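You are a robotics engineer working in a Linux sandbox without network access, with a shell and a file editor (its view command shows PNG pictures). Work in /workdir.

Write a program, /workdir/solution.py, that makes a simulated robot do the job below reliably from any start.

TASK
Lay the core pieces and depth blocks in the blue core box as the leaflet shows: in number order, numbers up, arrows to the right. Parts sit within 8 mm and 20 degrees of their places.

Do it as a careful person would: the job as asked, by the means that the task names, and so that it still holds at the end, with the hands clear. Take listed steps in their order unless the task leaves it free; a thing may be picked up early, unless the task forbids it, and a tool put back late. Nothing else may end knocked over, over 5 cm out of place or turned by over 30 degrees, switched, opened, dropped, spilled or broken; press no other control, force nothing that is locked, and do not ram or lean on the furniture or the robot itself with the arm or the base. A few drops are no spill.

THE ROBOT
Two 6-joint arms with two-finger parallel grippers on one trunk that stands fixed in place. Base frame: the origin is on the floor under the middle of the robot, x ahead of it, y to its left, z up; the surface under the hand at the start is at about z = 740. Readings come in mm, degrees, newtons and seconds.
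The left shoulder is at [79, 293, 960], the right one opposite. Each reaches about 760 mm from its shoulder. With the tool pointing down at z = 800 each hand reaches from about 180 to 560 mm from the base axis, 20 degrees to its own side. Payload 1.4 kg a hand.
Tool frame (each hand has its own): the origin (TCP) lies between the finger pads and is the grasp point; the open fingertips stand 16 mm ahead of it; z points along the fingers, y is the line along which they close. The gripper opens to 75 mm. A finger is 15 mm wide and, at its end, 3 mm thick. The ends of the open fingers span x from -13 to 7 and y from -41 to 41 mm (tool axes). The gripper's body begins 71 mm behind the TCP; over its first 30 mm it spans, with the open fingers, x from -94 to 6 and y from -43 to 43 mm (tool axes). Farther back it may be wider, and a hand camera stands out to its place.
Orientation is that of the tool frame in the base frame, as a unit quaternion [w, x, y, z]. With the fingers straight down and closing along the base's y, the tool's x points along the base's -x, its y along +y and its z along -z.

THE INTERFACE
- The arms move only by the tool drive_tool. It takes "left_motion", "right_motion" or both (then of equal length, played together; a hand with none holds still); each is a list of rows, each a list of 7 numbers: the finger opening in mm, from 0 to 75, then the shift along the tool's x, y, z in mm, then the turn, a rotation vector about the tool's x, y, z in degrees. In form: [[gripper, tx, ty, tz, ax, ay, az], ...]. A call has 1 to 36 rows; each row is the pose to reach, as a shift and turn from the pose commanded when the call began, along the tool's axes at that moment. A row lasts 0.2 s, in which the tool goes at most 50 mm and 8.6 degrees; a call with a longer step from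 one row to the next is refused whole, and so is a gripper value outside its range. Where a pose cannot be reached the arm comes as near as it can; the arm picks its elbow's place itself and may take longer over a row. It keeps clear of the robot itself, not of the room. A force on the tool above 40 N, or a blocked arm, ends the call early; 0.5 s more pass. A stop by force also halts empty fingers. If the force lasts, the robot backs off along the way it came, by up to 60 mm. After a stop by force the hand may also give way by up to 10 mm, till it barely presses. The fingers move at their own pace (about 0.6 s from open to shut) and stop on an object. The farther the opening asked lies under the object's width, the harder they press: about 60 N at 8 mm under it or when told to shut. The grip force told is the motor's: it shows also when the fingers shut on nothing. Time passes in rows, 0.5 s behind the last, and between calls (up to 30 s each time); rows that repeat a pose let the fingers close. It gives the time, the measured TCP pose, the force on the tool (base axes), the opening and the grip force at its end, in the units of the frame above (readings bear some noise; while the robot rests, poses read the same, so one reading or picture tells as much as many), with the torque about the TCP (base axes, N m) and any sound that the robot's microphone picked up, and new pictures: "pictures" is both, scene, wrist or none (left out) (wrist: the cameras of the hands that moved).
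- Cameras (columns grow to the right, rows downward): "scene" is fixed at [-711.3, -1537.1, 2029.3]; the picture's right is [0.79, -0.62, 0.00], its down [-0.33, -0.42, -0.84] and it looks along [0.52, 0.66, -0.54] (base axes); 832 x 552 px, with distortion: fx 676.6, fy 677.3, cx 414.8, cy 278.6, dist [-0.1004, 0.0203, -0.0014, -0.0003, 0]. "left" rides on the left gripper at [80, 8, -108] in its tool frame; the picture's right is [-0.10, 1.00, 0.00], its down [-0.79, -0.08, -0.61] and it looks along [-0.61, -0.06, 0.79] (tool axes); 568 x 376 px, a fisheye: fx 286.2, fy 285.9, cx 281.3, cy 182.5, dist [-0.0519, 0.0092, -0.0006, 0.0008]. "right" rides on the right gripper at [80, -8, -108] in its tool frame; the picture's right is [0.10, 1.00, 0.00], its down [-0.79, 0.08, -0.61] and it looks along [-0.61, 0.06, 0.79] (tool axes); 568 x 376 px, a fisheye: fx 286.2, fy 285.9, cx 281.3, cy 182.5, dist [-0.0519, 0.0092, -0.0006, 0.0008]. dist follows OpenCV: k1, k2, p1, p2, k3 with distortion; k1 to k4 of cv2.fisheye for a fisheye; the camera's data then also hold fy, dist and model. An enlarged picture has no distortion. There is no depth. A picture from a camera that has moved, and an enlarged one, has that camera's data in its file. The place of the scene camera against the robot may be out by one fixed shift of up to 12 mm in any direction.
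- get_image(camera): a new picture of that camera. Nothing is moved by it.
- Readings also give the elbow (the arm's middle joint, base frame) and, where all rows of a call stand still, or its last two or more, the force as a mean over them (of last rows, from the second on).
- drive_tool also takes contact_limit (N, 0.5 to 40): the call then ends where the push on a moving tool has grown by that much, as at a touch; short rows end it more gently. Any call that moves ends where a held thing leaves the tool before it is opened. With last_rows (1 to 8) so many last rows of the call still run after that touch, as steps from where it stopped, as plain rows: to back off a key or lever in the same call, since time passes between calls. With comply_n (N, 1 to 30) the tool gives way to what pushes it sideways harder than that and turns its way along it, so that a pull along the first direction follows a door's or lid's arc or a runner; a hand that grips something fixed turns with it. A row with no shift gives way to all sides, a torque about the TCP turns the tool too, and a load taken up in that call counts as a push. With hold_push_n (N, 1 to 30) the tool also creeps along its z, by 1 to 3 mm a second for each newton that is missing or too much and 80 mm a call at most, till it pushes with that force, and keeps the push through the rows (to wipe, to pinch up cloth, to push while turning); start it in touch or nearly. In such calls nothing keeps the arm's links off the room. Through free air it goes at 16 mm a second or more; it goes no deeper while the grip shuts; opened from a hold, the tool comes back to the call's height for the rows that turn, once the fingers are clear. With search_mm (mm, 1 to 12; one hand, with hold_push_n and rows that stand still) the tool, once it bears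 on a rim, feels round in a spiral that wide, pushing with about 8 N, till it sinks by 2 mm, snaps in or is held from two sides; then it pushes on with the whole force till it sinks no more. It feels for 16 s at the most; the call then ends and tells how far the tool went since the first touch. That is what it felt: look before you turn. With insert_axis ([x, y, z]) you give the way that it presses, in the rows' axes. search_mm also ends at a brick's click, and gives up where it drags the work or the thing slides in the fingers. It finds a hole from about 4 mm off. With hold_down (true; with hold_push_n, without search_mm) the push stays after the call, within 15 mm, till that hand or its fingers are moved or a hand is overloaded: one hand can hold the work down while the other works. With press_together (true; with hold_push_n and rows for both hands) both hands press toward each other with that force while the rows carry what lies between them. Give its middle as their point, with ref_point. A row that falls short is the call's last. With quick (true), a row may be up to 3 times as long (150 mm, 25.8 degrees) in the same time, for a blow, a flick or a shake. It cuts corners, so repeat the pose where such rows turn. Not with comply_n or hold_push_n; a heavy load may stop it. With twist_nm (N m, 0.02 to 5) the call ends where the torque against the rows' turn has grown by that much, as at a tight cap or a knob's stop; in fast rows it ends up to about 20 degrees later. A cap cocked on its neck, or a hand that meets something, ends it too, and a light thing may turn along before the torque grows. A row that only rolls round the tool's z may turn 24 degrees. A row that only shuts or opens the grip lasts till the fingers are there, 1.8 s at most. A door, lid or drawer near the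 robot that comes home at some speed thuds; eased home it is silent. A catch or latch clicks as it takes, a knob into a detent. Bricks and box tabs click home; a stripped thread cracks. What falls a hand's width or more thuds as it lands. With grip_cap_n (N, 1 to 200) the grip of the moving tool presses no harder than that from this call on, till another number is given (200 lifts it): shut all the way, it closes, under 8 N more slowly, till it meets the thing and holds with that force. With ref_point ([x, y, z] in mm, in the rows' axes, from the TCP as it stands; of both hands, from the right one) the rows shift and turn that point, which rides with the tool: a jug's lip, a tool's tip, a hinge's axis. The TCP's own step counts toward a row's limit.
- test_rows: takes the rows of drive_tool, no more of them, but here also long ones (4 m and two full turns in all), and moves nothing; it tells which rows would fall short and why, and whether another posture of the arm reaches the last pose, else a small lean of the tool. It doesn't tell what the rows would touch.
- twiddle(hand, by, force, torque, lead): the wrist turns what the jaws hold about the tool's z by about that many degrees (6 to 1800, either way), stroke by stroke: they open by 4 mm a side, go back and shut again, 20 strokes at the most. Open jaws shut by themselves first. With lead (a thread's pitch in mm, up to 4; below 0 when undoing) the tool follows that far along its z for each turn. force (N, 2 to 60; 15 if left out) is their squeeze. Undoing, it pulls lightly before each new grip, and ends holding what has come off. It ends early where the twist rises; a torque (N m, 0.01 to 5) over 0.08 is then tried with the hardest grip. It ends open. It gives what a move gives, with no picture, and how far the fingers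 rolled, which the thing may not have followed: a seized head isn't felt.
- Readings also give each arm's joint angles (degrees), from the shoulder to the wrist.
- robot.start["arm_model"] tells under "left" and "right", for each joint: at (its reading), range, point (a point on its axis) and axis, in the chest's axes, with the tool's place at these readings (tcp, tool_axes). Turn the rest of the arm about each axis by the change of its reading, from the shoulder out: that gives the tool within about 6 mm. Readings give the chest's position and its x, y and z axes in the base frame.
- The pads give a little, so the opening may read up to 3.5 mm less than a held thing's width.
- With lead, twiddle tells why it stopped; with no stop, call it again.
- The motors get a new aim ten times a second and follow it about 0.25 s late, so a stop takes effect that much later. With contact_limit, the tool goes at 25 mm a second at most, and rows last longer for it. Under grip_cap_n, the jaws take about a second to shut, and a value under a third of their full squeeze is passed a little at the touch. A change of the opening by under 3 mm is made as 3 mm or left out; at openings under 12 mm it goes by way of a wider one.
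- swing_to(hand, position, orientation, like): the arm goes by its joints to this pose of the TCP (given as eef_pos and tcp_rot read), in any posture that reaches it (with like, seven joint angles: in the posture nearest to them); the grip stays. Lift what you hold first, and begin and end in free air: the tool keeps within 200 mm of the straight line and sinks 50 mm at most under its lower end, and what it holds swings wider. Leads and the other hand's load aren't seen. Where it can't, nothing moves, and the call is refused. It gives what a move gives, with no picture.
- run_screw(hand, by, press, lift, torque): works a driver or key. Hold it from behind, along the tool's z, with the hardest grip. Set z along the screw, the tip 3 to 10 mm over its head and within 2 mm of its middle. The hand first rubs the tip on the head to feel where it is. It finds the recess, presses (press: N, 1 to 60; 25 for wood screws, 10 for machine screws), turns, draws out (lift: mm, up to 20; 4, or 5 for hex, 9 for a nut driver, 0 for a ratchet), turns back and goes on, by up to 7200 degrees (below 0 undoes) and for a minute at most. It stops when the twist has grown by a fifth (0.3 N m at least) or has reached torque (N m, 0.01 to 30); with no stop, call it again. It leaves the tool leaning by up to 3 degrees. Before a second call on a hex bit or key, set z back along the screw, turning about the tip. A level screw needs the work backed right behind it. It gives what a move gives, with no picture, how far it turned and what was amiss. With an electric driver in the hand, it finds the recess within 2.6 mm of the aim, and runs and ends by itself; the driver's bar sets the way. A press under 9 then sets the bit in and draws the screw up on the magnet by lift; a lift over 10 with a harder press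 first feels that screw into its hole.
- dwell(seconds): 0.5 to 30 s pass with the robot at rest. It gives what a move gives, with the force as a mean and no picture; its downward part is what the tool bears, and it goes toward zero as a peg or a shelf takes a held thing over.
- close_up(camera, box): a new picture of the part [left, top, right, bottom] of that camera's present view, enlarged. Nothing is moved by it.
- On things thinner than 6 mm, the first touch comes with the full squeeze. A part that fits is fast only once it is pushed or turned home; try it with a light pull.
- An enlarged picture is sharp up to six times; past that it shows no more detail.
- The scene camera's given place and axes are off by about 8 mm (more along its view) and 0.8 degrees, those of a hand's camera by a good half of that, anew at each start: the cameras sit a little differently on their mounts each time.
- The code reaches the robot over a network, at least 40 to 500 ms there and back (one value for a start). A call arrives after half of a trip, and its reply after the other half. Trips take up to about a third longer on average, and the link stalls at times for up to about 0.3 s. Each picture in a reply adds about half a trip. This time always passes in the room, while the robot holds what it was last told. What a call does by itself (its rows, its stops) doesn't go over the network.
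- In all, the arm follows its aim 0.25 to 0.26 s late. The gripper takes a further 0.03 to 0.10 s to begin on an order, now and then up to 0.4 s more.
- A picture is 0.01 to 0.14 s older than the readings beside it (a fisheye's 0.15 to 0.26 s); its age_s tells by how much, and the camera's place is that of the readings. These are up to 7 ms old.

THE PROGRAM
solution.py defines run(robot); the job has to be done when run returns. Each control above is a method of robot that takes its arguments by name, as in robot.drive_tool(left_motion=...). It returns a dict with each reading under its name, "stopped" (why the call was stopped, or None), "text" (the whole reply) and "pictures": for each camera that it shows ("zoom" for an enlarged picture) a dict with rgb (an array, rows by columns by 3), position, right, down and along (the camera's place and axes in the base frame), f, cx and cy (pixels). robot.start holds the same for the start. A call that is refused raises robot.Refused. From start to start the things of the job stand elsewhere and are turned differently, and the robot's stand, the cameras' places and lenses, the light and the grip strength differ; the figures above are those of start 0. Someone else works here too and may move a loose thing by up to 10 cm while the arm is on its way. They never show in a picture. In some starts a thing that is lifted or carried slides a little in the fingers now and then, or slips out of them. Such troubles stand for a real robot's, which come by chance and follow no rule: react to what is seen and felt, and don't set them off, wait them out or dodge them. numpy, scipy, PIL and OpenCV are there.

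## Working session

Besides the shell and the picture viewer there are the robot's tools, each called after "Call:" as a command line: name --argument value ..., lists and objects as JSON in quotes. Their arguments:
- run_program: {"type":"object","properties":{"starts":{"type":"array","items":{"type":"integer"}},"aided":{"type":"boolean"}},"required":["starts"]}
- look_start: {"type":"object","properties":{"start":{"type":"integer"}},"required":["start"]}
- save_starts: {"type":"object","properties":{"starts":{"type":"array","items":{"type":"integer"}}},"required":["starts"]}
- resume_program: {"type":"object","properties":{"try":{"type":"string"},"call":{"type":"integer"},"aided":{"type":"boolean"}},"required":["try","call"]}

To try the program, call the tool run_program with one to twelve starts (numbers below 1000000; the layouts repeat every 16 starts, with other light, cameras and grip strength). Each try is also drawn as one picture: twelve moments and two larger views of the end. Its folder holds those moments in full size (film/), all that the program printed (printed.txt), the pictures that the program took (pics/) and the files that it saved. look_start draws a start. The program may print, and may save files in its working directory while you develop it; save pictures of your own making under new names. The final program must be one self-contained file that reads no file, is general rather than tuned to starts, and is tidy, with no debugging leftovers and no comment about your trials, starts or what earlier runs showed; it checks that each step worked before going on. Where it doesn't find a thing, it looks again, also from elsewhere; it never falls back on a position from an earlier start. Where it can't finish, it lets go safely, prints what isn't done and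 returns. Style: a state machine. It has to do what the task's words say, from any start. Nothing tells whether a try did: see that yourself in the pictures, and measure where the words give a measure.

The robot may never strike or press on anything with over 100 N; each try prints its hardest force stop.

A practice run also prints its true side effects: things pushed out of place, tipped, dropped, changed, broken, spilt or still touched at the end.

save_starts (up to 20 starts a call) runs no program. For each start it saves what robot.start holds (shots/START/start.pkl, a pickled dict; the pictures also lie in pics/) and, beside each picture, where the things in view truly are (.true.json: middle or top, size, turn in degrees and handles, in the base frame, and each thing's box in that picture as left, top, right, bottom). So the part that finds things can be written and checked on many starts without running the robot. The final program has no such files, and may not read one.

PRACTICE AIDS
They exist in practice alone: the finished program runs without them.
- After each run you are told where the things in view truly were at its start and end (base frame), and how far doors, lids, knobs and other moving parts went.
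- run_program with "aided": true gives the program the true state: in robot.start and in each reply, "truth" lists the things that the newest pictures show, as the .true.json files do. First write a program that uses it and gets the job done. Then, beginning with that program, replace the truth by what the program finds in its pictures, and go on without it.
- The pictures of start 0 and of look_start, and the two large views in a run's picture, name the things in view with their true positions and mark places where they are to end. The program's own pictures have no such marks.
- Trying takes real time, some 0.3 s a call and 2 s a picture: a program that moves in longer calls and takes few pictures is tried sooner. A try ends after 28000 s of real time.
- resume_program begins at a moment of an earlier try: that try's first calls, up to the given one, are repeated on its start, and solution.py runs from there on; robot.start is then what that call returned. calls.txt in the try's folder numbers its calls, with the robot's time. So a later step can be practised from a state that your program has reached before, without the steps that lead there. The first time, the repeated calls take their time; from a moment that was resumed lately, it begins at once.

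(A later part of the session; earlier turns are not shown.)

```bash
cd /workdir; cat src/7_parts.py src/8_plan.py
```

```text
# ----------------------------------------------------------------------- parts in view

# How far a part may be from a guess, as shifts and turns in its own frame.
SEATED = np.array([8, 2, 0.6, 20, 0.6, 1.5])
SEATED_BLOCK = np.array([8, 2, 1, 12, 4, 6])
LYING = np.array([8, 8, 8, 20, 12, 12])
HELD = np.array([4, 1.5, 2.5, 10, 6, 1.5])
HALF_TURN = turned(z=180)
LEGIBLE = 0.76
THERE = 0.65
BLOCK_ATTITUDES = [turned(y=90), turned(y=-90), turned(x=180), turned(x=90), turned(x=-90), turned(x=45),
                   turned(x=-45)]


def correlation(patch, shown, template):
    """The normed cross-correlation with the template at each shift, over the shown pixels only."""
    ones = np.ones_like(template)
    count, patch_sum, patch_squares, template_sum, template_squares, products = (
        cv2.matchTemplate(image, kernel, cv2.TM_CCORR)
        for image, kernel in ((shown, ones), (patch, ones), (patch ** 2, ones),
                              (shown, template), (shown, template ** 2), (patch, template)))
    count = count.clip(1)
    spreads = (patch_squares - patch_sum ** 2 / count) * (template_squares - template_sum ** 2 / count)
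    return (products - patch_sum * template_sum / count) / np.sqrt(spreads.clip(1.0))


@dataclass
class Sighting:
    score: float
    part: Part
    pose: np.ndarray
    holder: Holder = None
    read: bool = False


class Finder:
    """Finds and measures parts in one located view."""

    def __init__(self, view, holders, parts):
        self.view, self.holders, self.parts = view, holders, parts
        self.grey = view.image.mean(-1)

    def obstacles(self, part):
        return self.holders + [other for other in self.parts if other is not part and other.pose is not None]

    def exposure(self, part, where):
        """The share of the part that the view would show, and the share of that in its colour."""
        points = apply(where, part.surface)
        weights = dot(part.areas @ where[:3, :3].T, unit(self.view.eye - points))
        points, weights = points[weights > 0], weights[weights > 0]
        seen = weights * self.view.sees(points, self.obstacles(part))
        coloured = lookup(self.view.showing(part.material), self.view.project(points))
        return seen.sum() / weights.sum(), seen @ coloured / max(seen.sum(), 1)

    def read_mark(self, part, where, slide, roll):
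        """Seek the mark near that pose; gives the likeness, or None if it is out of sight, and the pose."""
        height, width = part.template.shape
        sway = 4 if part.is_block else round(np.radians(roll) * RADIUS)
        flat = grid(np.arange(width + 4 * slide) - width / 2 - 2 * slide + 0.5,
                    np.arange(height + 4 * sway) - height / 2 - 2 * sway + 0.5) / 2
        skin = part.skin(flat)
        outward = np.array([0, 0, 1.0]) if part.is_block else skin * (0, 1, 1) / RADIUS
        pixels = self.view.project(apply(where, skin))
        facing = dot(outward, unit(local(where, self.view.eye) - skin)) > 0.2
        shown = (facing & (lookup(self.view.free, pixels) > 0.99)).astype(np.float32)
        patch = lookup(self.grey, pixels)
        patch = (patch - blurred(patch * shown, 14) / (blurred(shown, 14) + 1e-6)) * shown
        template = part.template - blurred(part.template, 14)
        likeness = correlation(patch, shown, template)
        in_sight = cv2.matchTemplate(shown, abs(part.template) / abs(part.template).sum(), cv2.TM_CCORR)
        likeness[in_sight < 0.8] = 0
        row, column = np.unravel_index(likeness.argmax(), likeness.shape)
        along, across = column / 2 - slide, row / 2 - sway
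        if likeness[row, column] > 0.6:
            change = shifted(along, across) if part.is_block else shifted(along) @ turned(-np.degrees(across / RADIUS))
            return likeness[row, column], where @ change
        ink = apply(where, part.skin(grid((-10, 0, 10), (-6, 6)).reshape(-1, 2) * (0.5 if part.is_block else 1.0)))
        hidden = in_sight[2 * sway, 2 * slide] < 0.97 or not self.view.sees(ink, self.obstacles(part)).all()
        return None if hidden else likeness[row, column], where

    def fit(self, part, guess, spread, start=None, reaches=(5, 3, 2)):
        """The pose near the guess at which the part's edges meet those of the picture, and how well."""
        view, obstacles = self.view, self.obstacles(part)
        where = guess if start is None else start
        for reach in reaches:
            points, tangents = view.edges(part, where, obstacles, with_mark=True)
            pixels, normals, found = view.match_edges(points, tangents, reach)
            points, pixels, normals = local(where, points[found]), pixels[found], normals[found]
            for _ in range(3):
                misses, slopes = view.misfit(apply(where, points), pixels, normals)
                rows = twist_rows(points, slopes @ where[:3, :3], 0)
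                weights = trust(misses, reach) / reach ** 2
                change = np.linalg.solve(rows.T @ (rows * weights[:, None]) + np.diag(spread ** -2.0),
                                         rows.T @ (weights * misses) - twist(inv(guess) @ where) / spread ** 2)
                where = where @ pose(change[:3], change[3:])
        points, tangents = view.edges(part, where, obstacles)
        return where, view.agreement(points, tangents) * min(1, len(points) / 25)

    def nearest_seat(self, part, where):
        """The holder and the seated pose that would look like this pose, if there is one."""
        for holder in self.holders:
            eye, inside = local(holder.pose, self.view.eye), inv(holder.pose) @ where
            along, across, _ = eye + (inside[:3, 3] - eye) * (eye[2] - holder.seat) / (eye[2] - inside[2, 3])
            channel = min(holder.channels, key=lambda y: abs(y - across))
            if (abs(channel - across) < 14 and abs(inside[2, 3] - holder.seat) < 14 and abs(inside[0, 0]) > 0.96
                    and abs(along) + part.length / 2 < holder.half_length + 5):
                seat = holder.seat_pose(channel, along) @ turned(z=0 if inside[0, 0] > 0 else 180)
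                return holder, seat @ turned(angle_about(seat[:3, 0], seat[:3, 2], where[:3, 2]))
        return None, None

    def judge(self, part, where, agreement, holder=None):
        """Weigh edges, colour and mark into a score; over THERE the part is there."""
        shown, coloured = self.exposure(part, where)
        likeness = self.read_mark(part, where, 2, 6)[0]
        score = min(agreement, 2 * shown + 0.1, coloured + 0.35)
        if likeness is not None:
            score = min(score + 0.12, (score + 2 * likeness) / 2.9) if likeness > LEGIBLE else 0
        return Sighting(score, part, where, holder, likeness is not None)

    def measure(self, part, guess, slide=8, roll=30):
        """The best sighting of a part that lies near the guess."""
        guess = self.read_mark(part, guess, slide, roll)[1]
        sightings = []
        holder, seat = self.nearest_seat(part, guess)
        spread = SEATED_BLOCK if part.is_block else SEATED
        if holder is not None:
            where, agreement = self.fit(part, seat, spread, self.read_mark(part, seat, 3, 15)[1])
            sightings.append((agreement + 0.12, where, agreement, holder))
        if not sightings or agreement < 0.78:
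            where, agreement = self.fit(part, guess, LYING, reaches=(7, 5, 3, 2))
            sightings.append((agreement, where, agreement, None))
            holder, seat = self.nearest_seat(part, where)
            if holder is not None:
                where, agreement = self.fit(part, seat, spread)
                sightings.append((agreement + 0.12, where, agreement, holder))
        return self.judge(part, *max(sightings, key=lambda sighting: sighting[0])[1:])

    def measure_held(self, part, tool, guess):
        """The best sighting of the part between the fingers; it may have slid or swung there."""
        best = None
        for swing, sink in product((0, 12, -12, 25, -25, 40, -40), (0, 6)):
            turn = tool @ shifted(z=PAD + sink) @ turned(y=swing) @ shifted(z=-PAD) @ inv(tool)
            start = self.read_mark(part, turn @ guess, 14, 25)[1]
            sighting = self.judge(part, *self.fit(part, start, HELD))
            if best is None or sighting.score > best.score + 0.03:
                best = sighting
            if best.score > 0.78:
                break
        return best

    def track(self, part):
        """Bring a known part up to date where the view shows it well, or note that it has gone."""
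        shown, coloured = self.exposure(part, part.pose)
        distance = norm(part.pose[:3, 3] - self.view.eye)
        if shown < 0.45 or (distance > 330 and coloured > 0.3):
            return
        sighting = self.measure(part, part.pose)
        if sighting.score > THERE:
            self.accept(sighting)
        elif coloured < 0.3 or (shown > 0.7 and distance < 290):
            part.put(None)

    def accept(self, sighting):
        sighting.part.put(sighting.pose, sighting.holder)
        sighting.part.last_seen = sighting.pose[:3, 3]
        sighting.part.sighted_in = self.view

    def cover(self, part, evidence, seed, attitude):
        """The place and heading near the seed at which the part best covers the evidence."""
        best = np.r_[seed, 0]
        for shift, turn, thinning in ((18, np.arange(-180, 180, 15), 3), (6, np.arange(-12, 13, 4), 1),
                                      (2, np.arange(-3, 4, 1.5), 1)):
            shifts = np.linspace(-shift, shift, 5)
            trials = best + grid(shifts, shifts, [0], turn).reshape(-1, 4)
            poses = pose(trials[:, :3], trials[:, 3:] * (0, 0, 1)) @ attitude
            points = apply(poses, part.surface[::thinning])
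            areas = part.areas[::thinning] @ poses[:, :3, :3].swapaxes(1, 2)
            weights = dot(areas, unit(self.view.eye - points)).clip(0)
            scores = dot(weights, lookup(evidence, self.view.project(points)))
            best = trials[scores.argmax()]
        return poses[scores.argmax()], scores.max() / weights[scores.argmax()].sum()

    def identify(self, missing, evidence, seed, thorough):
        """The best sighting of one of the missing parts, all of one material, near the seed."""
        first = missing[0]
        where, covered = self.cover(first, evidence, seed, np.eye(4))
        if covered < 0.1:
            return None
        seats = [self.nearest_seat(first, shifted(*where[:3, 3] - holder.pose[:3, 3]) @ holder.pose)[1]
                 for holder in self.holders]
        starts = [where] + [seat for seat in seats if seat is not None][:1]
        readings = [(*self.read_mark(part, start @ turn, 8 if part.is_block else 45, 70), part)
                    for part in missing for start in starts for turn in (np.eye(4), HALF_TURN)]
        likeness, guess, part = max(readings, key=lambda reading: reading[0] or 0)
        best = self.measure(part, guess) if (likeness or 0) > 0.68 else None
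        if best is not None and best.read and best.score > THERE:
            return best
        if not thorough:
            return None
        if first.is_block:
            guesses = [(first, self.cover(first, evidence, seed, attitude)[0]) for attitude in BLOCK_ATTITUDES]
            guesses += [(first, where), (first, where @ HALF_TURN)]
        else:
            guesses = [(part, self.cover(part, evidence, seed, np.eye(4))[0]) for part in missing]
            guesses = [(part, where @ turn @ turned(roll)) for part, where in guesses
                       for turn in (np.eye(4), HALF_TURN) for roll in range(0, 360, 30)]
        best = max((self.measure(part, guess) for part, guess in guesses), key=lambda sighting: sighting.score)
        sure = best.read or (best.score > 0.72 and self.exposure(best.part, best.pose)[0] > 0.7)
        return best if sure and best.score > THERE else None

    def search(self, thorough):
        """Look all over the view for the parts whose place is not known."""
        view = self.view
        over_table = view.over_table(self.holders)
        for material in dict.fromkeys(part.material for part in self.parts if part.pose is None):
            tried = []
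            while len(tried) < 8:
                missing = [part for part in self.parts if part.pose is None and part.material == material]
                unclaimed = over_table.copy()
                for part in self.parts:
                    if part.pose is not None and part.material == material:
                        view.paint(unclaimed, apply(part.pose, part.corners), 0)
                coloured = filled(view.showing(material) * view.free) * unclaimed
                density, places = view.from_above(coloured, TABLE + 32, 3.0)
                density = blurred(density, 4) - 0.8 * blurred(density, 14)
                density[norm(places - view.eye, axis=-1) > 0.7 * SIGHT] = 0
                for seed in tried:
                    density[norm(places - seed, axis=-1) < 35] = 0
                if not missing or density.max() < 0.35:
                    break
                tried.append(places[np.unravel_index(density.argmax(), density.shape)])
                evidence = blurred((2 * coloured - 1) * view.free, 2)
                for height in (26, 60) if thorough else (26,):
                    share = (view.eye[2] - TABLE - height) / (view.eye[2] - tried[-1][2])
                    sighting = self.identify(missing, evidence, view.eye + (tried[-1] - view.eye) * share, thorough)
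                    if sighting is not None:
                        self.accept(sighting)
                        break


# ---------------------------------------------------------------------------- planning

HOVER = 55.0
RELEASE_PLAY = 3.0
EXTRA_MOVE = 2.5


def hand_points(gap):
    """Points on the fingers, the palm and the camera, in the tool's frame."""
    shares = np.array([0, 0.06, 0.13, 0.22, 0.33, 0.46, 0.62, 0.8, 1])[:, None, None]
    tip, root = (np.vstack([end, (end[1] + end[3]) / 2]) for end in (FINGER[:4], FINGER[4:]))
    finger = (tip + shares * (root - tip)).reshape(-1, 3) + (0, gap / 2, 0)
    return np.vstack([finger, finger * (1, -1, 1), PALM, CAMERA_BODY])


def lean_of(poses):
    """The angle of the poses' z axes against the upright."""
    return np.degrees(np.arccos(poses[..., 2, 2].clip(-1, 1)))


@dataclass
class Grips:
    """Ways to hold a part: tool poses in its frame, its width between the pads, and a cost for each."""

    tools: np.ndarray
    widths: np.ndarray
    costs: np.ndarray

    def only(self, chosen):
        return Grips(self.tools[chosen], self.widths[chosen], self.costs[chosen])


@dataclass
class Move:
    """One part from where it is to a channel, in the grip of one arm."""

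    cost: float
    arm: Arm
    grip: np.ndarray
    width: float
    holder: Holder
    place: np.ndarray
    final: bool

    @property
    def target(self):
        return self.holder.pose @ self.place


class Planner:
    """Chooses the arm, the grip and, where one move is not enough, a channel to rest the part in."""

    def __init__(self, site, parts):
        self.site, self.parts = site, parts

    def others(self, part):
        return [other for other in self.parts if other is not part and other.pose is not None]

    def home(self, part):
        """Where the part is laid: a little to the left, so that the last of its row has room."""
        before = [other for other in self.parts if other.row == part.row and other.along < part.along]
        return self.site.box.seat_pose(ROWS[part.row], part.along - (1.5, 2.5, 3, 3, 3, 2)[len(before)])

    def room(self, part, poses, holder):
        """For each pose, how far the part stays from the end walls and other parts as it comes down."""
        points = np.vstack([part.corners[::2], part.surface[::4]]) * (1, 0.93, 0.93)
        points = apply(poses, points)
        room = holder.half_length - abs(local(holder.pose, points)[..., 0]).max(-1)
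        for other in self.others(part):
            for lift in (0, 20, 40):
                room = np.minimum(room, other.distance(points + (0, 0, lift)).min(-1))
        return room

    def berth(self, part, target, holder):
        """Where to lower the part and where to slide it then, near the target; None if there is no room."""
        offsets = np.arange(-5, 8.1, 0.25)
        poses = pose(offsets[:, None] * holder.pose[:3, 0]) @ target
        room = self.room(part, poses, holder)
        allowed = abs(offsets - 1) <= 5.5
        if room[allowed].max() < 0.3:
            return None
        final = np.where(allowed, np.minimum(room, 0.7) - 0.1 * abs(offsets), -np.inf).argmax()
        entry = (np.minimum(room, 4.5) - 0.1 * abs(offsets - offsets[final])).argmax()
        return poses[entry], poses[final]

    def in_the_way(self, part):
        """The part that takes up most of this one's place."""
        points = apply(self.home(part), part.surface * (1, 0.93, 0.93))
        points = np.vstack([points + (0, 0, lift) for lift in (0, 20, 40)])
        return min(self.others(part), key=lambda other: other.distance(points, 3.0).sum())

    def grips(self, part, where, wide):
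        """The ways to take the part from above as it lies; wide adds those that turn it far over."""
        up = where[2, :3]
        if part.is_block:
            kinds = [(closing, width, cost) for closing, width, cost in (((0, 1, 0), 42, 0), ((1, 0, 0), 24, 0.7))
                     if abs(up @ closing) < 0.65 and (wide or width == 42)]
            centre, leans, sinks = (0, 0, 9), (0,), (0, -3)
            tilts = (0, 8, -8, 16, -16, 24, -24) + (32, -32, 40, -40, 47, -47) * wide
        else:
            kinds = [(np.cross(up, (1, 0, 0)), 42, 0)]
            centre, leans, sinks = (0, 0, 0), (0, 4, -4, 8, -8, 12, -12) + (20, -20, 30, -30) * wide, (0, -1.5)
            tilts = (0, 8, -8, 16, -16, 24, -24)
        tools, widths, costs = [], [], []
        for closing, width, cost in kinds:
            level = frame(unit(np.array([np.cross(closing, up), closing, np.cross(np.cross(closing, up), closing)])),
                          centre)
            lean, flip, tilt, sink = np.array(list(product(leans, (0, 180), tilts, sinks)), float).T[..., None]
            tools.extend(level @ pose(turn=lean * (1, 0, 0)) @ pose(turn=flip * (0, 0, 1))
                         @ pose(turn=tilt * (0, 1, 0)) @ DOWN @ pose((sink - PAD) * (0, 0, 1)))
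            widths.extend([width] * len(sink))
            costs.extend(cost + 0.4 * (sink[:, 0] < 0))
        return Grips(np.reshape(tools, (-1, 4, 4)), np.array(widths, float), np.array(costs))

    def clearance(self, part, tools, gap):
        """How far the hand stays from everything but the part."""
        points = apply(tools, hand_points(gap))
        clearance = (points[..., 2] - TABLE).min(-1)
        for body in self.site.found + self.others(part):
            clearance = np.minimum(clearance, body.distance(points, 5.0).min(-1) - 2 * isinstance(body, Part))
        return clearance

    def headroom(self, part, tool, width):
        """How far above that pose the fingers had better open, so as not to bear on the holder."""
        lifts = np.arange(0, 4.1, 0.5)
        clearance = self.clearance(part, pose(np.outer(lifts, (0, 0, 1))) @ tool, width + 2 * RELEASE_PLAY)
        return lifts[(np.minimum(clearance, 0.5) - 0.3 * lifts).argmax()]

    def strain(self, arm, tools):
        """A cost for coming near the ends of the joints, at the poses or above them."""
        angles = arm.angles_for(np.stack([tools, shifted(z=80) @ tools]))
        margin = arm.chain.margin(angles).min(0)
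        stretch = (55 - angles[..., 2].min(0)).clip(0) / 25
        return np.where(margin > 2, ((12 - margin).clip(0) / 9) ** 2 + stretch ** 2, np.inf)

    def costs(self, part, poses, grips):
        """The cost, by arm, pose and grip, of having the hand round the part there."""
        tools = poses[:, None] @ grips.tools
        lean = 180 - lean_of(tools)
        costs = np.full((2,) + lean.shape, np.inf)
        upright = lean < 50
        costs[:, upright] = [self.strain(arm, tools[upright]) + 0.7 * (lean[upright] / 20) ** 2
                             for arm in self.site.arms]
        for width in set(grips.widths):
            chosen = np.isfinite(costs).any(0) & (grips.widths == width)
            clearance = self.clearance(part, tools[chosen], width + 2 * RELEASE_PLAY)
            costs[:, chosen] += np.where(clearance > -3.5, ((1.5 - clearance).clip(0) / 2) ** 2, np.inf)
        return costs

    def free_places(self, part):
        """Stretches of channel, other than its own place, in which the part could rest, either way round."""
        holders, poses = [], []
        for holder in self.site.found:
            reach = holder.half_length - part.size - 6
            seats = np.array([holder.seat_pose(channel, along) @ turn for channel in holder.channels
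                              for along in np.linspace(-reach, reach, 9) for turn in (np.eye(4), HALF_TURN)])
            seats = seats[self.room(part, seats, holder) > 7]
            away = norm(seats[:, :3, 3] - self.home(part)[:3, 3], axis=1) > 20
            seats = seats[away | (seats[:, :3, 0] @ self.site.box.pose[:3, 0] < 0)]
            holders.extend([holder] * len(seats))
            poses.extend(seats)
        return holders, np.reshape(poses, (-1, 4, 4))

    def onward_costs(self, part, places, penalties):
        """What it costs to get the part home from each of the places, in one move or two."""
        grips = self.grips(part, np.eye(4), False)
        grips = grips.only(grips.costs == 0)
        there = self.costs(part, places, grips)
        once = (there + self.costs(part, self.home(part)[None], grips)).min((0, 2)) + EXTRA_MOVE + penalties
        by_grip = (there + once[:, None]).min(1, keepdims=True)
        return np.minimum(once, (there + by_grip).min((0, 2)) + EXTRA_MOVE)

    def attitudes(self, part, where):
        """How the part may be set down on its way to lying number up, and what is then left to do."""
        if lean_of(where) < 12:
            return [(np.eye(4), 0.0)]
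        rolls = np.arange(-30, 31, 15) if part.is_block else np.arange(-180, 180, 12)
        choices = [(shifted(z=drop) @ turned(roll), abs(roll) / 6 + drop / 6)
                   for roll in rolls if abs(roll) < lean_of(where) - 5 for drop in (0, 6)]
        if part.is_block and lean_of(where) > 110:
            choices += [(shifted(z=3) @ turned(y=pitch), 18.0) for pitch in (90, -90)]
        if part.is_block:
            choices += [(shifted(z=4) @ turned(y=pitch), 3.0) for pitch in (14, -14)]
        return choices

    def plan(self, part, where, homeward=True, held=None):
        """The next move for the part, or None. If it is held, the arm and the grip are given."""
        arms, box = self.site.arms, self.site.box
        if held is None:
            grips = self.grips(part, where, bool(lean_of(where) > 12))
            taking = self.costs(part, where[None], grips)[:, 0] + grips.costs
        else:
            grips = Grips(held.grip[None], np.array([held.width]), np.zeros(1))
            taking = np.array([[0 if arm is held.arm else np.inf] for arm in arms])
        possible = np.isfinite(taking).any(0)
        grips, taking = grips.only(possible), taking[:, None, possible]
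        if not possible.any():
            return None

        def cheapest(holders, poses, left_to_do, final):
            costs = taking + self.costs(part, poses, grips) + np.reshape(left_to_do, (-1, 1))
            arm, place, grip = np.unravel_index(costs.argmin(), costs.shape)
            return Move(costs.min(), arms[arm], grips.tools[grip], grips.widths[grip], holders[place],
                        inv(holders[place].pose) @ poses[place], final)

        rolls = np.array([0] if part.is_block else [0, 4, -4, 8, -8], float)
        homes = self.home(part) @ pose(turn=np.outer(rolls, (1, 0, 0)))
        moves = [cheapest([box] * len(homes), homes, (rolls / 4) ** 2, True)] if homeward else []
        if not moves or moves[0].cost > EXTRA_MOVE:
            holders, places = self.free_places(part)
            penalties = np.array([30 * (holder is box and not homeward) for holder in holders])
            onward = self.onward_costs(part, places, penalties).clip(max=60)
            onward += norm(places[:, :3, 3] - where[:3, 3], axis=1) / 1000
            for attitude, left_to_do in self.attitudes(part, where):
                moves.append(cheapest(holders, places @ attitude, onward + left_to_do, False))
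        best = min(moves, key=lambda move: move.cost)
        return best if np.isfinite(best.cost) else None

    def viewpoint(self, arm, point, distance, headings, slope=8):
        """A tool pose from which the camera looks down on the point, that far ahead of the tool's axis."""
        heading, pitch, roll = np.array(list(product(headings, range(-36, 37, 6), range(-30, 31, 6))), float).T
        tools = (pose(turn=np.outer(heading, (0, 0, 1))) @ DOWN
                 @ pose(turn=np.outer(pitch, (0, 1, 0))) @ pose(turn=np.outer(roll, (1, 0, 0))))
        rays = tools[:, :3, :3] @ turned(y=-slope)[:3, 2]
        tools[:, :3, 3] = point - distance * rays - tools[:, :3, :3] @ arm.mount[:3, 3]
        lowest = apply(tools, hand_points(75))[..., 2].min(-1)
        margin = arm.chain.margin(arm.angles_for(tools))
        costs = norm(rays[:, :2], axis=1) + (180 - lean_of(tools)) / 90 + (12 - margin).clip(0) / 50
        costs[(margin < 3) | (lowest < TABLE + 75)] = np.inf
        return tools[costs.argmin()], costs.min()
```

```bash
cd /workdir; cat src/9_job.py; cat dev/hook.py; cat dev/tr.sh dev/ed.py; cat dev/rp.py dev/rd.py
```

```text
# ----------------------------------------------------------------------------- the job

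TOUCH = 14.0
MOVES_PER_PART = 14


class State(Enum):
    SURVEY = auto()
    CHOOSE = auto()
    SEARCH = auto()
    APPROACH = auto()
    GRASP = auto()
    CARRY = auto()
    LOWER = auto()
    RELEASE = auto()
    INSPECT = auto()
    FINISH = auto()
    DONE = auto()


class Job:
    """The state machine: each state is the method of its name, which gives the next state."""

    def __init__(self, robot):
        self.robot = robot
        self.arms = [Arm(robot, "left"), Arm(robot, "right")]
        self.site = Site(self.arms)
        self.parts = [Part(*entry) for entry in LEAFLET]
        self.planner = Planner(self.site, self.parts)
        self.tries = dict.fromkeys(self.parts, 0)
        self.given_up = set()
        self.parked = set()
        self.inspected = False
        self.part = None
        self.move = None
        self.holding = False
        self.berth = None

    def run(self):
        state = State.SURVEY
        while state is not State.DONE:
            state = getattr(self, state.name.lower())()

    # Moving and looking.

    def travel_height(self):
        tops = [apply(part.pose, part.corners)[:, 2].max() for part in self.parts
                if part.pose is not None and not (self.holding and part is self.part)]
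        return max(tops + [TABLE + 60]) + 58

    def park(self, arm):
        if arm not in self.parked:
            arm.travel(pose((250, 490 * arm.sign, TABLE + 220)) @ turned(z=35 * arm.sign) @ DOWN, self.travel_height())
            self.parked.add(arm)

    def go(self, arm, tool):
        """Bring the tool there, with the other arm out of the way."""
        for other in self.arms:
            if other is not arm:
                self.park(other)
        self.parked.discard(arm)
        return arm.travel(tool, self.travel_height())

    def go_to_see(self, arms, point, distance, headings=(0, 90, -90), slope=8):
        """Bring the camera of the arm that does it best over the point; gives that arm, or None."""
        choices = [(*self.planner.viewpoint(arm, point, distance, headings, slope), arm) for arm in arms]
        tool, cost, arm = min(choices, key=lambda choice: choice[1] - choice[2].sign * point[1] / 1000)
        if not np.isfinite(cost):
            return None
        arm.opening = 75.0
        self.go(arm, tool)
        return arm

    def look(self, arm, thorough=False):
        """Take a picture and bring all it shows up to date. Gives the view, or None if it fits nothing."""
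        view = View(arm, arm.picture(WIDE))
        if self.holding:
            self.part.put(arm.tool @ inv(self.move.grip))
        if not self.site.locate(view, self.parts):
            return None
        finder = Finder(view, self.site.found, self.parts)
        if self.holding:
            tool = view.pose @ inv(arm.camera_mount(arm.error))
            sighting = finder.measure_held(self.part, tool, tool @ inv(self.move.grip))
            if sighting.score > THERE:
                finder.accept(sighting)
                self.move.grip = inv(sighting.pose) @ tool
        for part in self.parts:
            if part.pose is not None and part.sighted_in is not view and not (self.holding and part is self.part):
                finder.track(part)
        finder.search(thorough)
        return view

    def missing(self):
        return [part for part in self.parts if part.pose is None and part not in self.given_up]

    def offset(self, part):
        """Shift and turn of the part from its place in the leaflet, in the box's axes."""
        return twist(inv(self.site.box.seat_pose(ROWS[part.row], part.along)) @ part.pose)

    def is_home(self, part):
        if part.pose is None:
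            return False
        offset = self.offset(part)
        return norm(offset[:3]) < 5.5 and norm(offset[3:]) < 12

    def has_part(self):
        return abs(self.move.arm.gap - self.move.width + 1) < 6

    def dropped(self):
        """The part has left the fingers somewhere under the hand."""
        print(f"The {self.part.name} slipped out of the hand.")
        arm = self.move.arm
        self.holding = False
        self.part.put(None)
        self.part.last_seen = arm.tool[:3, 3]
        arm.set_fingers(self.move.width + 2 * RELEASE_PLAY)
        return State.CHOOSE

    # The states.

    def survey(self):
        """Find the box and the trays, and learn how each camera sits on its hand."""
        site = self.site
        for arm, own_tray in zip(self.arms, site.holders[1:]):
            for holder, across in ((site.box, 30), (own_tray, 340)):
                for x, y in ((420, 0), (420, 90), (420, -90), (340, 0), (500, 0), (420, 180)):
                    point = np.array([x, (across + y) * arm.sign, TABLE])
                    if (self.go_to_see([arm], point, 370, (0,))
                            and site.discover(View(arm, arm.picture(WIDE)), holder)):
                        break
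                else:
                    print(f"The {holder.colour} was not found by the {arm.side} camera.")
                    return State.FINISH
                if holder is site.box:
                    for along in (30, 0, 60):
                        point = apply(holder.pose, np.array([-along * arm.sign, -10, 15.0]))[0]
                        if self.go_to_see([arm], point, 270, (0,), 32):
                            site.locate(View(arm, arm.picture(WIDE)), self.parts)
                            if site.learn_fingers(View(arm, arm.picture(FINGERTIPS))):
                                break
            for along in (60, -60):
                if self.go_to_see([arm], apply(own_tray.pose, np.array([along, 0, 25.0]))[0], 230, (90, -90)):
                    self.look(arm)
        return State.CHOOSE

    def choose(self):
        """Take up the first part of the leaflet that is not in its place, or what is in its way."""
        if self.missing():
            return State.SEARCH
        waiting = [part for part in self.parts if not self.is_home(part) and part not in self.given_up]
        if not waiting:
            return State.FINISH if self.inspected else State.INSPECT
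        self.inspected = False
        part, homeward = waiting[0], True
        self.tries[part] += 1
        if self.tries[part] > MOVES_PER_PART:
            self.given_up.add(part)
            return State.CHOOSE
        if self.planner.berth(part, self.planner.home(part), self.site.box) is None:
            part = self.planner.in_the_way(part)
            homeward = self.is_home(part)
        elif part.row == len(ROWS) - 1:
            # The last free channel is about to be filled: what needs it as a resting place goes first.
            for later in waiting[1:]:
                move = self.planner.plan(later, later.pose)
                if move is not None and (later.holder is self.site.box or not move.final):
                    move = self.planner.plan(later, later.pose, False)
                    if move is not None and move.cost < 30:
                        self.part, self.move = later, move
                        return State.APPROACH
        self.part, self.move = part, self.planner.plan(part, part.pose, homeward)
        if self.move is None:
            part.put(None)
            return State.CHOOSE
        return State.APPROACH

    def search(self):
        """Look for the first missing part where it was last, then farther and farther from there."""
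        part = self.missing()[0]
        start = self.site.box.pose[:3, 3] if part.last_seen is None else part.last_seen
        spots = grid((240, 360, 480, 600), np.arange(-600, 601, 150), [TABLE + 25]).reshape(-1, 3)
        spots = sorted(spots, key=lambda spot: norm(spot - start))
        first = np.r_[start[:2], TABLE + 25]
        for point, headings in [(first, (90, -90)), (first, (0,))] + [(spot, (0, 90, -90)) for spot in spots]:
            arm = self.go_to_see(self.arms, point, 230, headings)
            if arm is not None:
                self.look(arm, thorough=True)
            if part.pose is not None:
                return State.CHOOSE
        self.given_up.add(part)
        return State.CHOOSE

    def approach(self):
        """Hover over the part and see that it still lies as planned for."""
        part, move, arm = self.part, self.move, self.move.arm
        expected = part.pose
        plays = np.array([7, 5.5, 4.5, RELEASE_PLAY])
        clear = [min(1, self.planner.clearance(part, expected @ move.grip, move.width + 2 * play)) for play in plays]
        arm.opening = move.width + 2 * plays[np.argmax(clear >= np.max(clear) - 0.2)]
        self.go(arm, shifted(z=HOVER) @ expected @ move.grip)
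        view = self.look(arm, thorough=part.holder is None)
        if view is None or part.sighted_in is not view:
            part.put(None)
        if part.pose is None:
            return State.CHOOSE
        change = difference(part.pose, expected)
        return State.GRASP if norm(change[:3]) < 8 and norm(change[3:]) < 7 else State.CHOOSE

    def grasp(self):
        """Go down round the part, shut the fingers, and check that it is between them."""
        part, move, arm = self.part, self.move, self.move.arm
        tool = part.pose @ move.grip
        arm.move(shifted(z=HOVER - 12) @ tool, tool, contact_limit=TOUCH)
        if norm(difference(tool, arm.tool)[:3]) < 5:
            arm.settle(tool, contact_limit=TOUCH)
        if norm(difference(tool, arm.tool)[:3]) < 3:
            opening = arm.opening
            arm.set_fingers(0)
            if self.has_part():
                self.holding = True
                slip = twist(inv(tool) @ arm.tool)
                move.grip = move.grip @ pose(slip[:3] * (1, 0, 1), slip[3:] * (1, 1, 0))
                return State.CARRY
            arm.set_fingers(opening)
        arm.move(shifted(z=HOVER) @ arm.tool)
        self.look(arm, thorough=True)
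        return State.CHOOSE

    def carry(self):
        """Bring the part over its channel, and measure it in the fingers and its neighbours below."""
        part, arm = self.part, self.move.arm
        hover = shifted(z=HOVER) @ self.move.target @ self.move.grip
        self.go(arm, hover)
        for _ in range(4):
            if not self.has_part():
                return self.dropped()
            view = self.look(arm)
            move = self.move
            self.berth = self.planner.berth(part, move.target, move.holder)
            held = Grips(move.grip[None], np.array([move.width]), np.zeros(1))
            fits = np.isfinite(self.planner.costs(part, move.target[None], held)[self.arms.index(arm)]).all()
            if self.berth is None or not fits:
                self.move = self.planner.plan(part, part.pose, False, move) or move
                self.go(arm, shifted(z=HOVER) @ self.move.target @ move.grip)
                continue
            hover = shifted(z=HOVER) @ self.berth[0] @ move.grip
            miss = difference(hover, arm.tool)
            if view is not None and part.sighted_in is view and norm(miss[:3]) < 14 and norm(miss[3:]) < 7:
                break
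            arm.move(shifted(z=12) @ hover, hover)
        self.berth = self.berth or (self.move.target, self.move.target)
        return State.LOWER

    def lower(self):
        """Let the part down clear of its neighbours, then slide it to its place."""
        move, arm = self.move, self.move.arm
        lift = shifted(z=self.planner.headroom(self.part, self.berth[1] @ move.grip, move.width))
        entry, final = (lift @ where @ move.grip for where in self.berth)
        low = shifted(z=3) @ entry
        arm.move(shifted(z=HOVER - 6) @ entry, low, contact_limit=TOUCH)
        if not self.has_part():
            return self.dropped()
        if difference(low, arm.tool)[2] < -5 and self.tries[self.part] < MOVES_PER_PART:
            self.tries[self.part] += 1
            return State.CARRY
        arm.move(shifted(z=2) @ final, final, contact_limit=TOUCH)
        arm.settle(final, 1.2, contact_limit=TOUCH)
        return State.RELEASE

    def release(self):
        """Let go, rise, and see how the part lies."""
        part, move, arm = self.part, self.move, self.move.arm
        part.put(self.berth[1], move.holder)
        part.last_seen = part.pose[:3, 3]
        self.holding = False
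        arm.set_fingers(move.width + 2 * RELEASE_PLAY)
        arm.move(shifted(z=HOVER) @ arm.tool, step=12)
        view = self.look(arm, thorough=True)
        if view is None or part.sighted_in is not view:
            part.put(None)
        return State.CHOOSE

    def inspect(self):
        """See every part once more; one that does not show in its place is taken up again."""
        views = []
        for along in (-115, 0, 115):
            arm = self.go_to_see(self.arms, apply(self.site.box.pose, np.array([along, 0, 30.0]))[0], 230, (90, -90))
            if arm is not None:
                views.append(self.look(arm))
        for part in self.parts:
            if part.sighted_in not in views and part not in self.given_up:
                part.put(None)
        self.inspected = True
        return State.CHOOSE

    def finish(self):
        for arm in self.arms:
            self.park(arm)
        undone = [part.name for part in self.parts if not self.is_home(part)]
        print("Not in place: " + ", ".join(undone) if undone else "All parts lie in the box as the leaflet shows.")
        return State.DONE


def run(robot):
    Job(robot).run()


# ===== development hook
import pickle, time, traceback
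np.set_printoptions(suppress=True, precision=1, linewidth=200)
STOP_AT = None
HACK = None
_print = print; _trace = []
def print(*a): _trace.append(' '.join(map(str, a)).replace('np.float64', ''))
class Rec:
    def __init__(s, robot): s._r = robot; s.start = robot.start; s.log = [('start', {}, robot.start)]; s.Refused = robot.Refused; s.t = 0; s.notes = []
    def __getattr__(s, n):
        def f(**kw):
            r = getattr(s._r, n)(**kw); s.log.append((n, kw, r)); s.t = r.get('time', s.t)
            if r.get('stopped'): print('   STOPPED', len(s.log) - 1, r['stopped'])
            return r
        return f
    def save(s):
        out = []
        for n, kw, r in s.log:
            r = dict(r); r['pictures'] = {c: {k: (cv2.imencode('.png', v, [cv2.IMWRITE_PNG_COMPRESSION, 3])[1] if k == 'rgb' else v) for k, v in p.items()} for c, p in (r.get('pictures') or {}).items()}
            out.append((n, kw, r))
        pickle.dump(out, open('log.pkl', 'wb')); pickle.dump(s.notes, open('notes.pkl', 'wb'))
def desc(p):
    if p.pose is None: return p.mark + ':?'
    T = p.pose
    return '%s:%s y%.0f r%.0f p%.0f%s' % (p.mark, T[:3, 3].round(1), np.degrees(np.arctan2(T[1, 0], T[0, 0])), np.degrees(np.arctan2(T[2, 1], T[2, 2])), np.degrees(np.arcsin(T[2, 0])), '' if p.holder else ' LOOSE')
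def instrument(job, rec):
    look = job.look
    def look2(arm, *a, **k):
        before = {p: p.pose for p in job.parts}; t = time.process_time(); bx = job.site.box.pose
        rec.notes.append((len(rec.log), arm.side, job.site.state.copy(), job.site.covariance.copy(), [job.site.holders.index(h) for h in job.site.found], [(p.rest, None if p.holder is None else job.site.holders.index(p.holder)) for p in job.parts], (job.parts.index(job.part), job.move.grip) if job.holding else None, (a, k)))
        v = look(arm, *a, **k)
        ch = []
        for p in job.parts:
            if job.holding and p is job.part: continue
            if (before[p] is None) != (p.pose is None) or (p.pose is not None and (norm(difference(p.pose, before[p])[:3]) > 3 or norm(difference(p.pose, before[p])[3:]) > 8)): ch.append(desc(p))
        print('   look', len(rec.log) - 1, arm.side, 'FAILED' if v is None else np.round(list(v.shares.values()), 2).tolist(), '' if v is None else difference(arm.drift @ arm.tool_at(v.angles, arm.error), arm.tool_at(v.angles, arm.error))[:3], '%.1fs' % (time.process_time() - t), 'BOX MOVED %s' % difference(job.site.box.pose, bx) if norm(difference(job.site.box.pose, bx)) > 3 else '', '; '.join(ch))
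        return v
    job.look = look2
    for st in State:
        if st is State.DONE: continue
        def wrap(st, f):
            def g():
                if STOP_AT and STOP_AT(job, st): return State.DONE
                t = time.process_time(); g0 = job.move.grip if job.move else None
                nxt = f(); m = job.move; info = ''
                if nxt is State.APPROACH:
                    T = job.part.pose @ m.grip; U = m.target @ m.grip
                    info = '%s | %s cost %.1f %s -> %s tool z %s -> %s x %s' % (desc(job.part), m.arm.side, m.cost, 'HOME' if m.final else 'relay', m.target[:3, 3].round(0), (T[:3, 2] * 57.3).round(0)[:2], (U[:3, 2] * 57.3).round(0)[:2], (T[1, 0].round(0), U[1, 0].round(0)))
                elif st is State.GRASP: info = 'gap %.1f grip change %s F %s' % (m.arm.gap, twist(inv(g0) @ m.grip), m.arm.reply[m.arm.side + '_wrist_force'])
                elif st is State.CARRY and nxt is State.LOWER: info = 'gap %.1f grip change %s berth %s' % (m.arm.gap, twist(inv(g0) @ m.grip), np.array([(inv(m.target) @ b)[0, 3] for b in job.berth]))
                elif st is State.LOWER and nxt is State.RELEASE: info = 'miss %s F %s' % (difference(m.arm.tool, job.berth[1] @ m.grip), m.arm.reply[m.arm.side + '_wrist_force'])
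                elif st is State.RELEASE: info = desc(job.part) + ('' if job.part.pose is None else ' off %s' % (job.offset(job.part) if m.final else twist(inv(m.target) @ job.part.pose)))
                if info or st in (State.SURVEY, State.SEARCH, State.INSPECT) or nxt is State.CHOOSE: print('%d t=%.0f %s>%s %s (%.1fs)' % (len(rec.log) - 1, rec.t, st.name, nxt.name, info, time.process_time() - t))
                return nxt
            return g
        setattr(job, st.name.lower(), wrap(st, getattr(job, st.name.lower())))
def run(robot):
    rec = Rec(robot); job = Job(rec)
    if HACK: HACK(job)
    instrument(job, rec)
    try: job.run()
    except Exception: print(traceback.format_exc()); _print(traceback.format_exc()[-900:])
    for p in job.parts: print(desc(p), '' if p.pose is None else job.offset(p))
    print([(h.pose[:2, 3], round(np.degrees(np.arctan2(h.pose[1, 0], h.pose[0, 0])), 1)) for h in job.site.found]); print([a.error for a in job.arms])
    open('trace.txt', 'w').write('\n'.join(_trace) + '\n')
    o = np.array([job.offset(p) if p.pose is not None else np.full(6, 99.) for p in job.parts])
    _print('home', sum(map(job.is_home, job.parts)), 'along', o[:, 0].round(0).astype(int).tolist(), 'max', abs(o).max(0), 'moves', sum('>APPROACH' in l for l in _trace), 'failed looks', sum('FAILED' in l for l in _trace), 'stops', sum('STOPPED' in l for l in _trace), 'searches', sum('SEARCH>' in l for l in _trace), [l for l in _trace if l[:1].isalpha()][:6])
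    rec.save()
#!/bin/bash
# tr.sh run from to : condensed trace
awk -v a=${2:-0} -v b=${3:-99999} '{n=($1=="look"||$1=="STOPPED")?$2:$1} n+0>=a && n+0<=b' /workdir/runs/$1/trace.txt | sed -E 's/\([0-9.]+s\)$//; s/ +/ /g; s/\[ /[/g; s/grip change/dg/; s/CHOOSE>APPROACH/PLAN/; s/GRASP>CARRY/GRASP/; s/CARRY>LOWER/CARRY/; s/LOWER>RELEASE/LOWER/; s/RELEASE>CHOOSE/REL/; s/tool z//; s/ t=[0-9]+//' | grep -v -E '^ look [0-9]+ (left|right) \[[0-9., ]*\] \[[-0-9. ]*\] [0-9.]*s $' | sed -E 's/stopped in row ([0-9]+) \((left|right) hand\): the force on the tool changed.*/touch row \1/; s/ x \(\(.*//' | cut -c1-${W:-200}
def sub(f,a,b,n=1):
    f='/workdir/src/'+f if '/' not in f else f
    s=open(f).read();assert s.count(a)>=1,(f,a);open(f,'w').write(s.replace(a,b) if n==0 else s.replace(a,b,n))
from dv import *
class R: pass
def restore(run,call):
    """Job as it was before the look whose picture is that call."""
    L=load(run) if isinstance(run,str) else run[0]; N=pickle.load(open(f'/workdir/runs/{run}/notes.pkl','rb')) if isinstance(run,str) else run[1]
    n=[n for n in N if n[0]<=call][-1]
    r=R();r.start=L[0][2];job=Job(r);s=job.site
    s.state,s.covariance=n[2].copy(),n[3].copy();s.found=[s.holders[i] for i in n[4]]
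    for a in job.arms:
        a.reply=[x[2] for x in L[:call] if 'left_eef_pos' in x[2]][-1];a.error=s.state[s.slots[a]];a.knows_fingers=s.covariance[s.slots[a][12],s.slots[a][12]]<4
        a.picture=lambda box:L[call][2]['pictures']['zoom']
    for h in s.found:
        x,y,w=s.state[s.slots[h]];h.pose=pose((x,y,TABLE),(0,0,w))
    for p,(rest,h) in zip(job.parts,n[5]): p.rest=rest;p.holder=None if h is None else s.holders[h]
    arm=job.arms[n[1]=='right']
    if n[6] is not None:
        job.holding=True;job.part=job.parts[n[6][0]];job.move=Move(0,arm,n[6][1],42,None,None,True)
    return job,arm,n[7]
def both(run): return load(run),pickle.load(open(f'/workdir/runs/{run}/notes.pkl','rb'))
if __name__=='__main__':
    run=both(sys.argv[1]);ims=[]
    for c in map(int,sys.argv[2:]):
        job,arm,(a,k)=restore(run,c);before={p:desc(p) for p in job.parts};t=time.time();v=job.look(arm,*a,**k)
        print(c,'FAIL' if v is None else np.round(list(v.shares.values()),2).tolist(),'%.1fs'%(time.time()-t),'; '.join(desc(p) for p in job.parts if p.sighted_in is not None or (p.pose is None and before[p]!=desc(p))))
        if v is None: v=View(arm,arm.picture(0))
        ims.append(draw(v,job.site.found+job.parts,2 if len(sys.argv)<5 else 1.25,str(c)))
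    mont(ims,1 if len(sys.argv)<5 else 2)
from rp import *
from builtins import print
run=both(sys.argv[1]);L=run[0]
for c in range(int(sys.argv[2]),int(sys.argv[3])+1):
    n,kw,r=L[c]
    if n!='drive_tool': print(c,n);continue
    side=[k for k in kw if 'motion' in k][0].split('_')[0];job,_,_=restore(run,c+1);a=job.arms[side=='right'];a.reply=r
    rows=kw[side+'_motion'];print(c,side,len(rows),np.array(rows[-1]),'tool in box',twist(inv(job.site.box.pose)@a.tool@DOWN),'F',r[side+'_wrist_force'],'gap',a.gap,'q',np.array(r[side+'_joint angles']).round().astype(int),(r['stopped'] or '')[:18],r.get('sound') or '')
```

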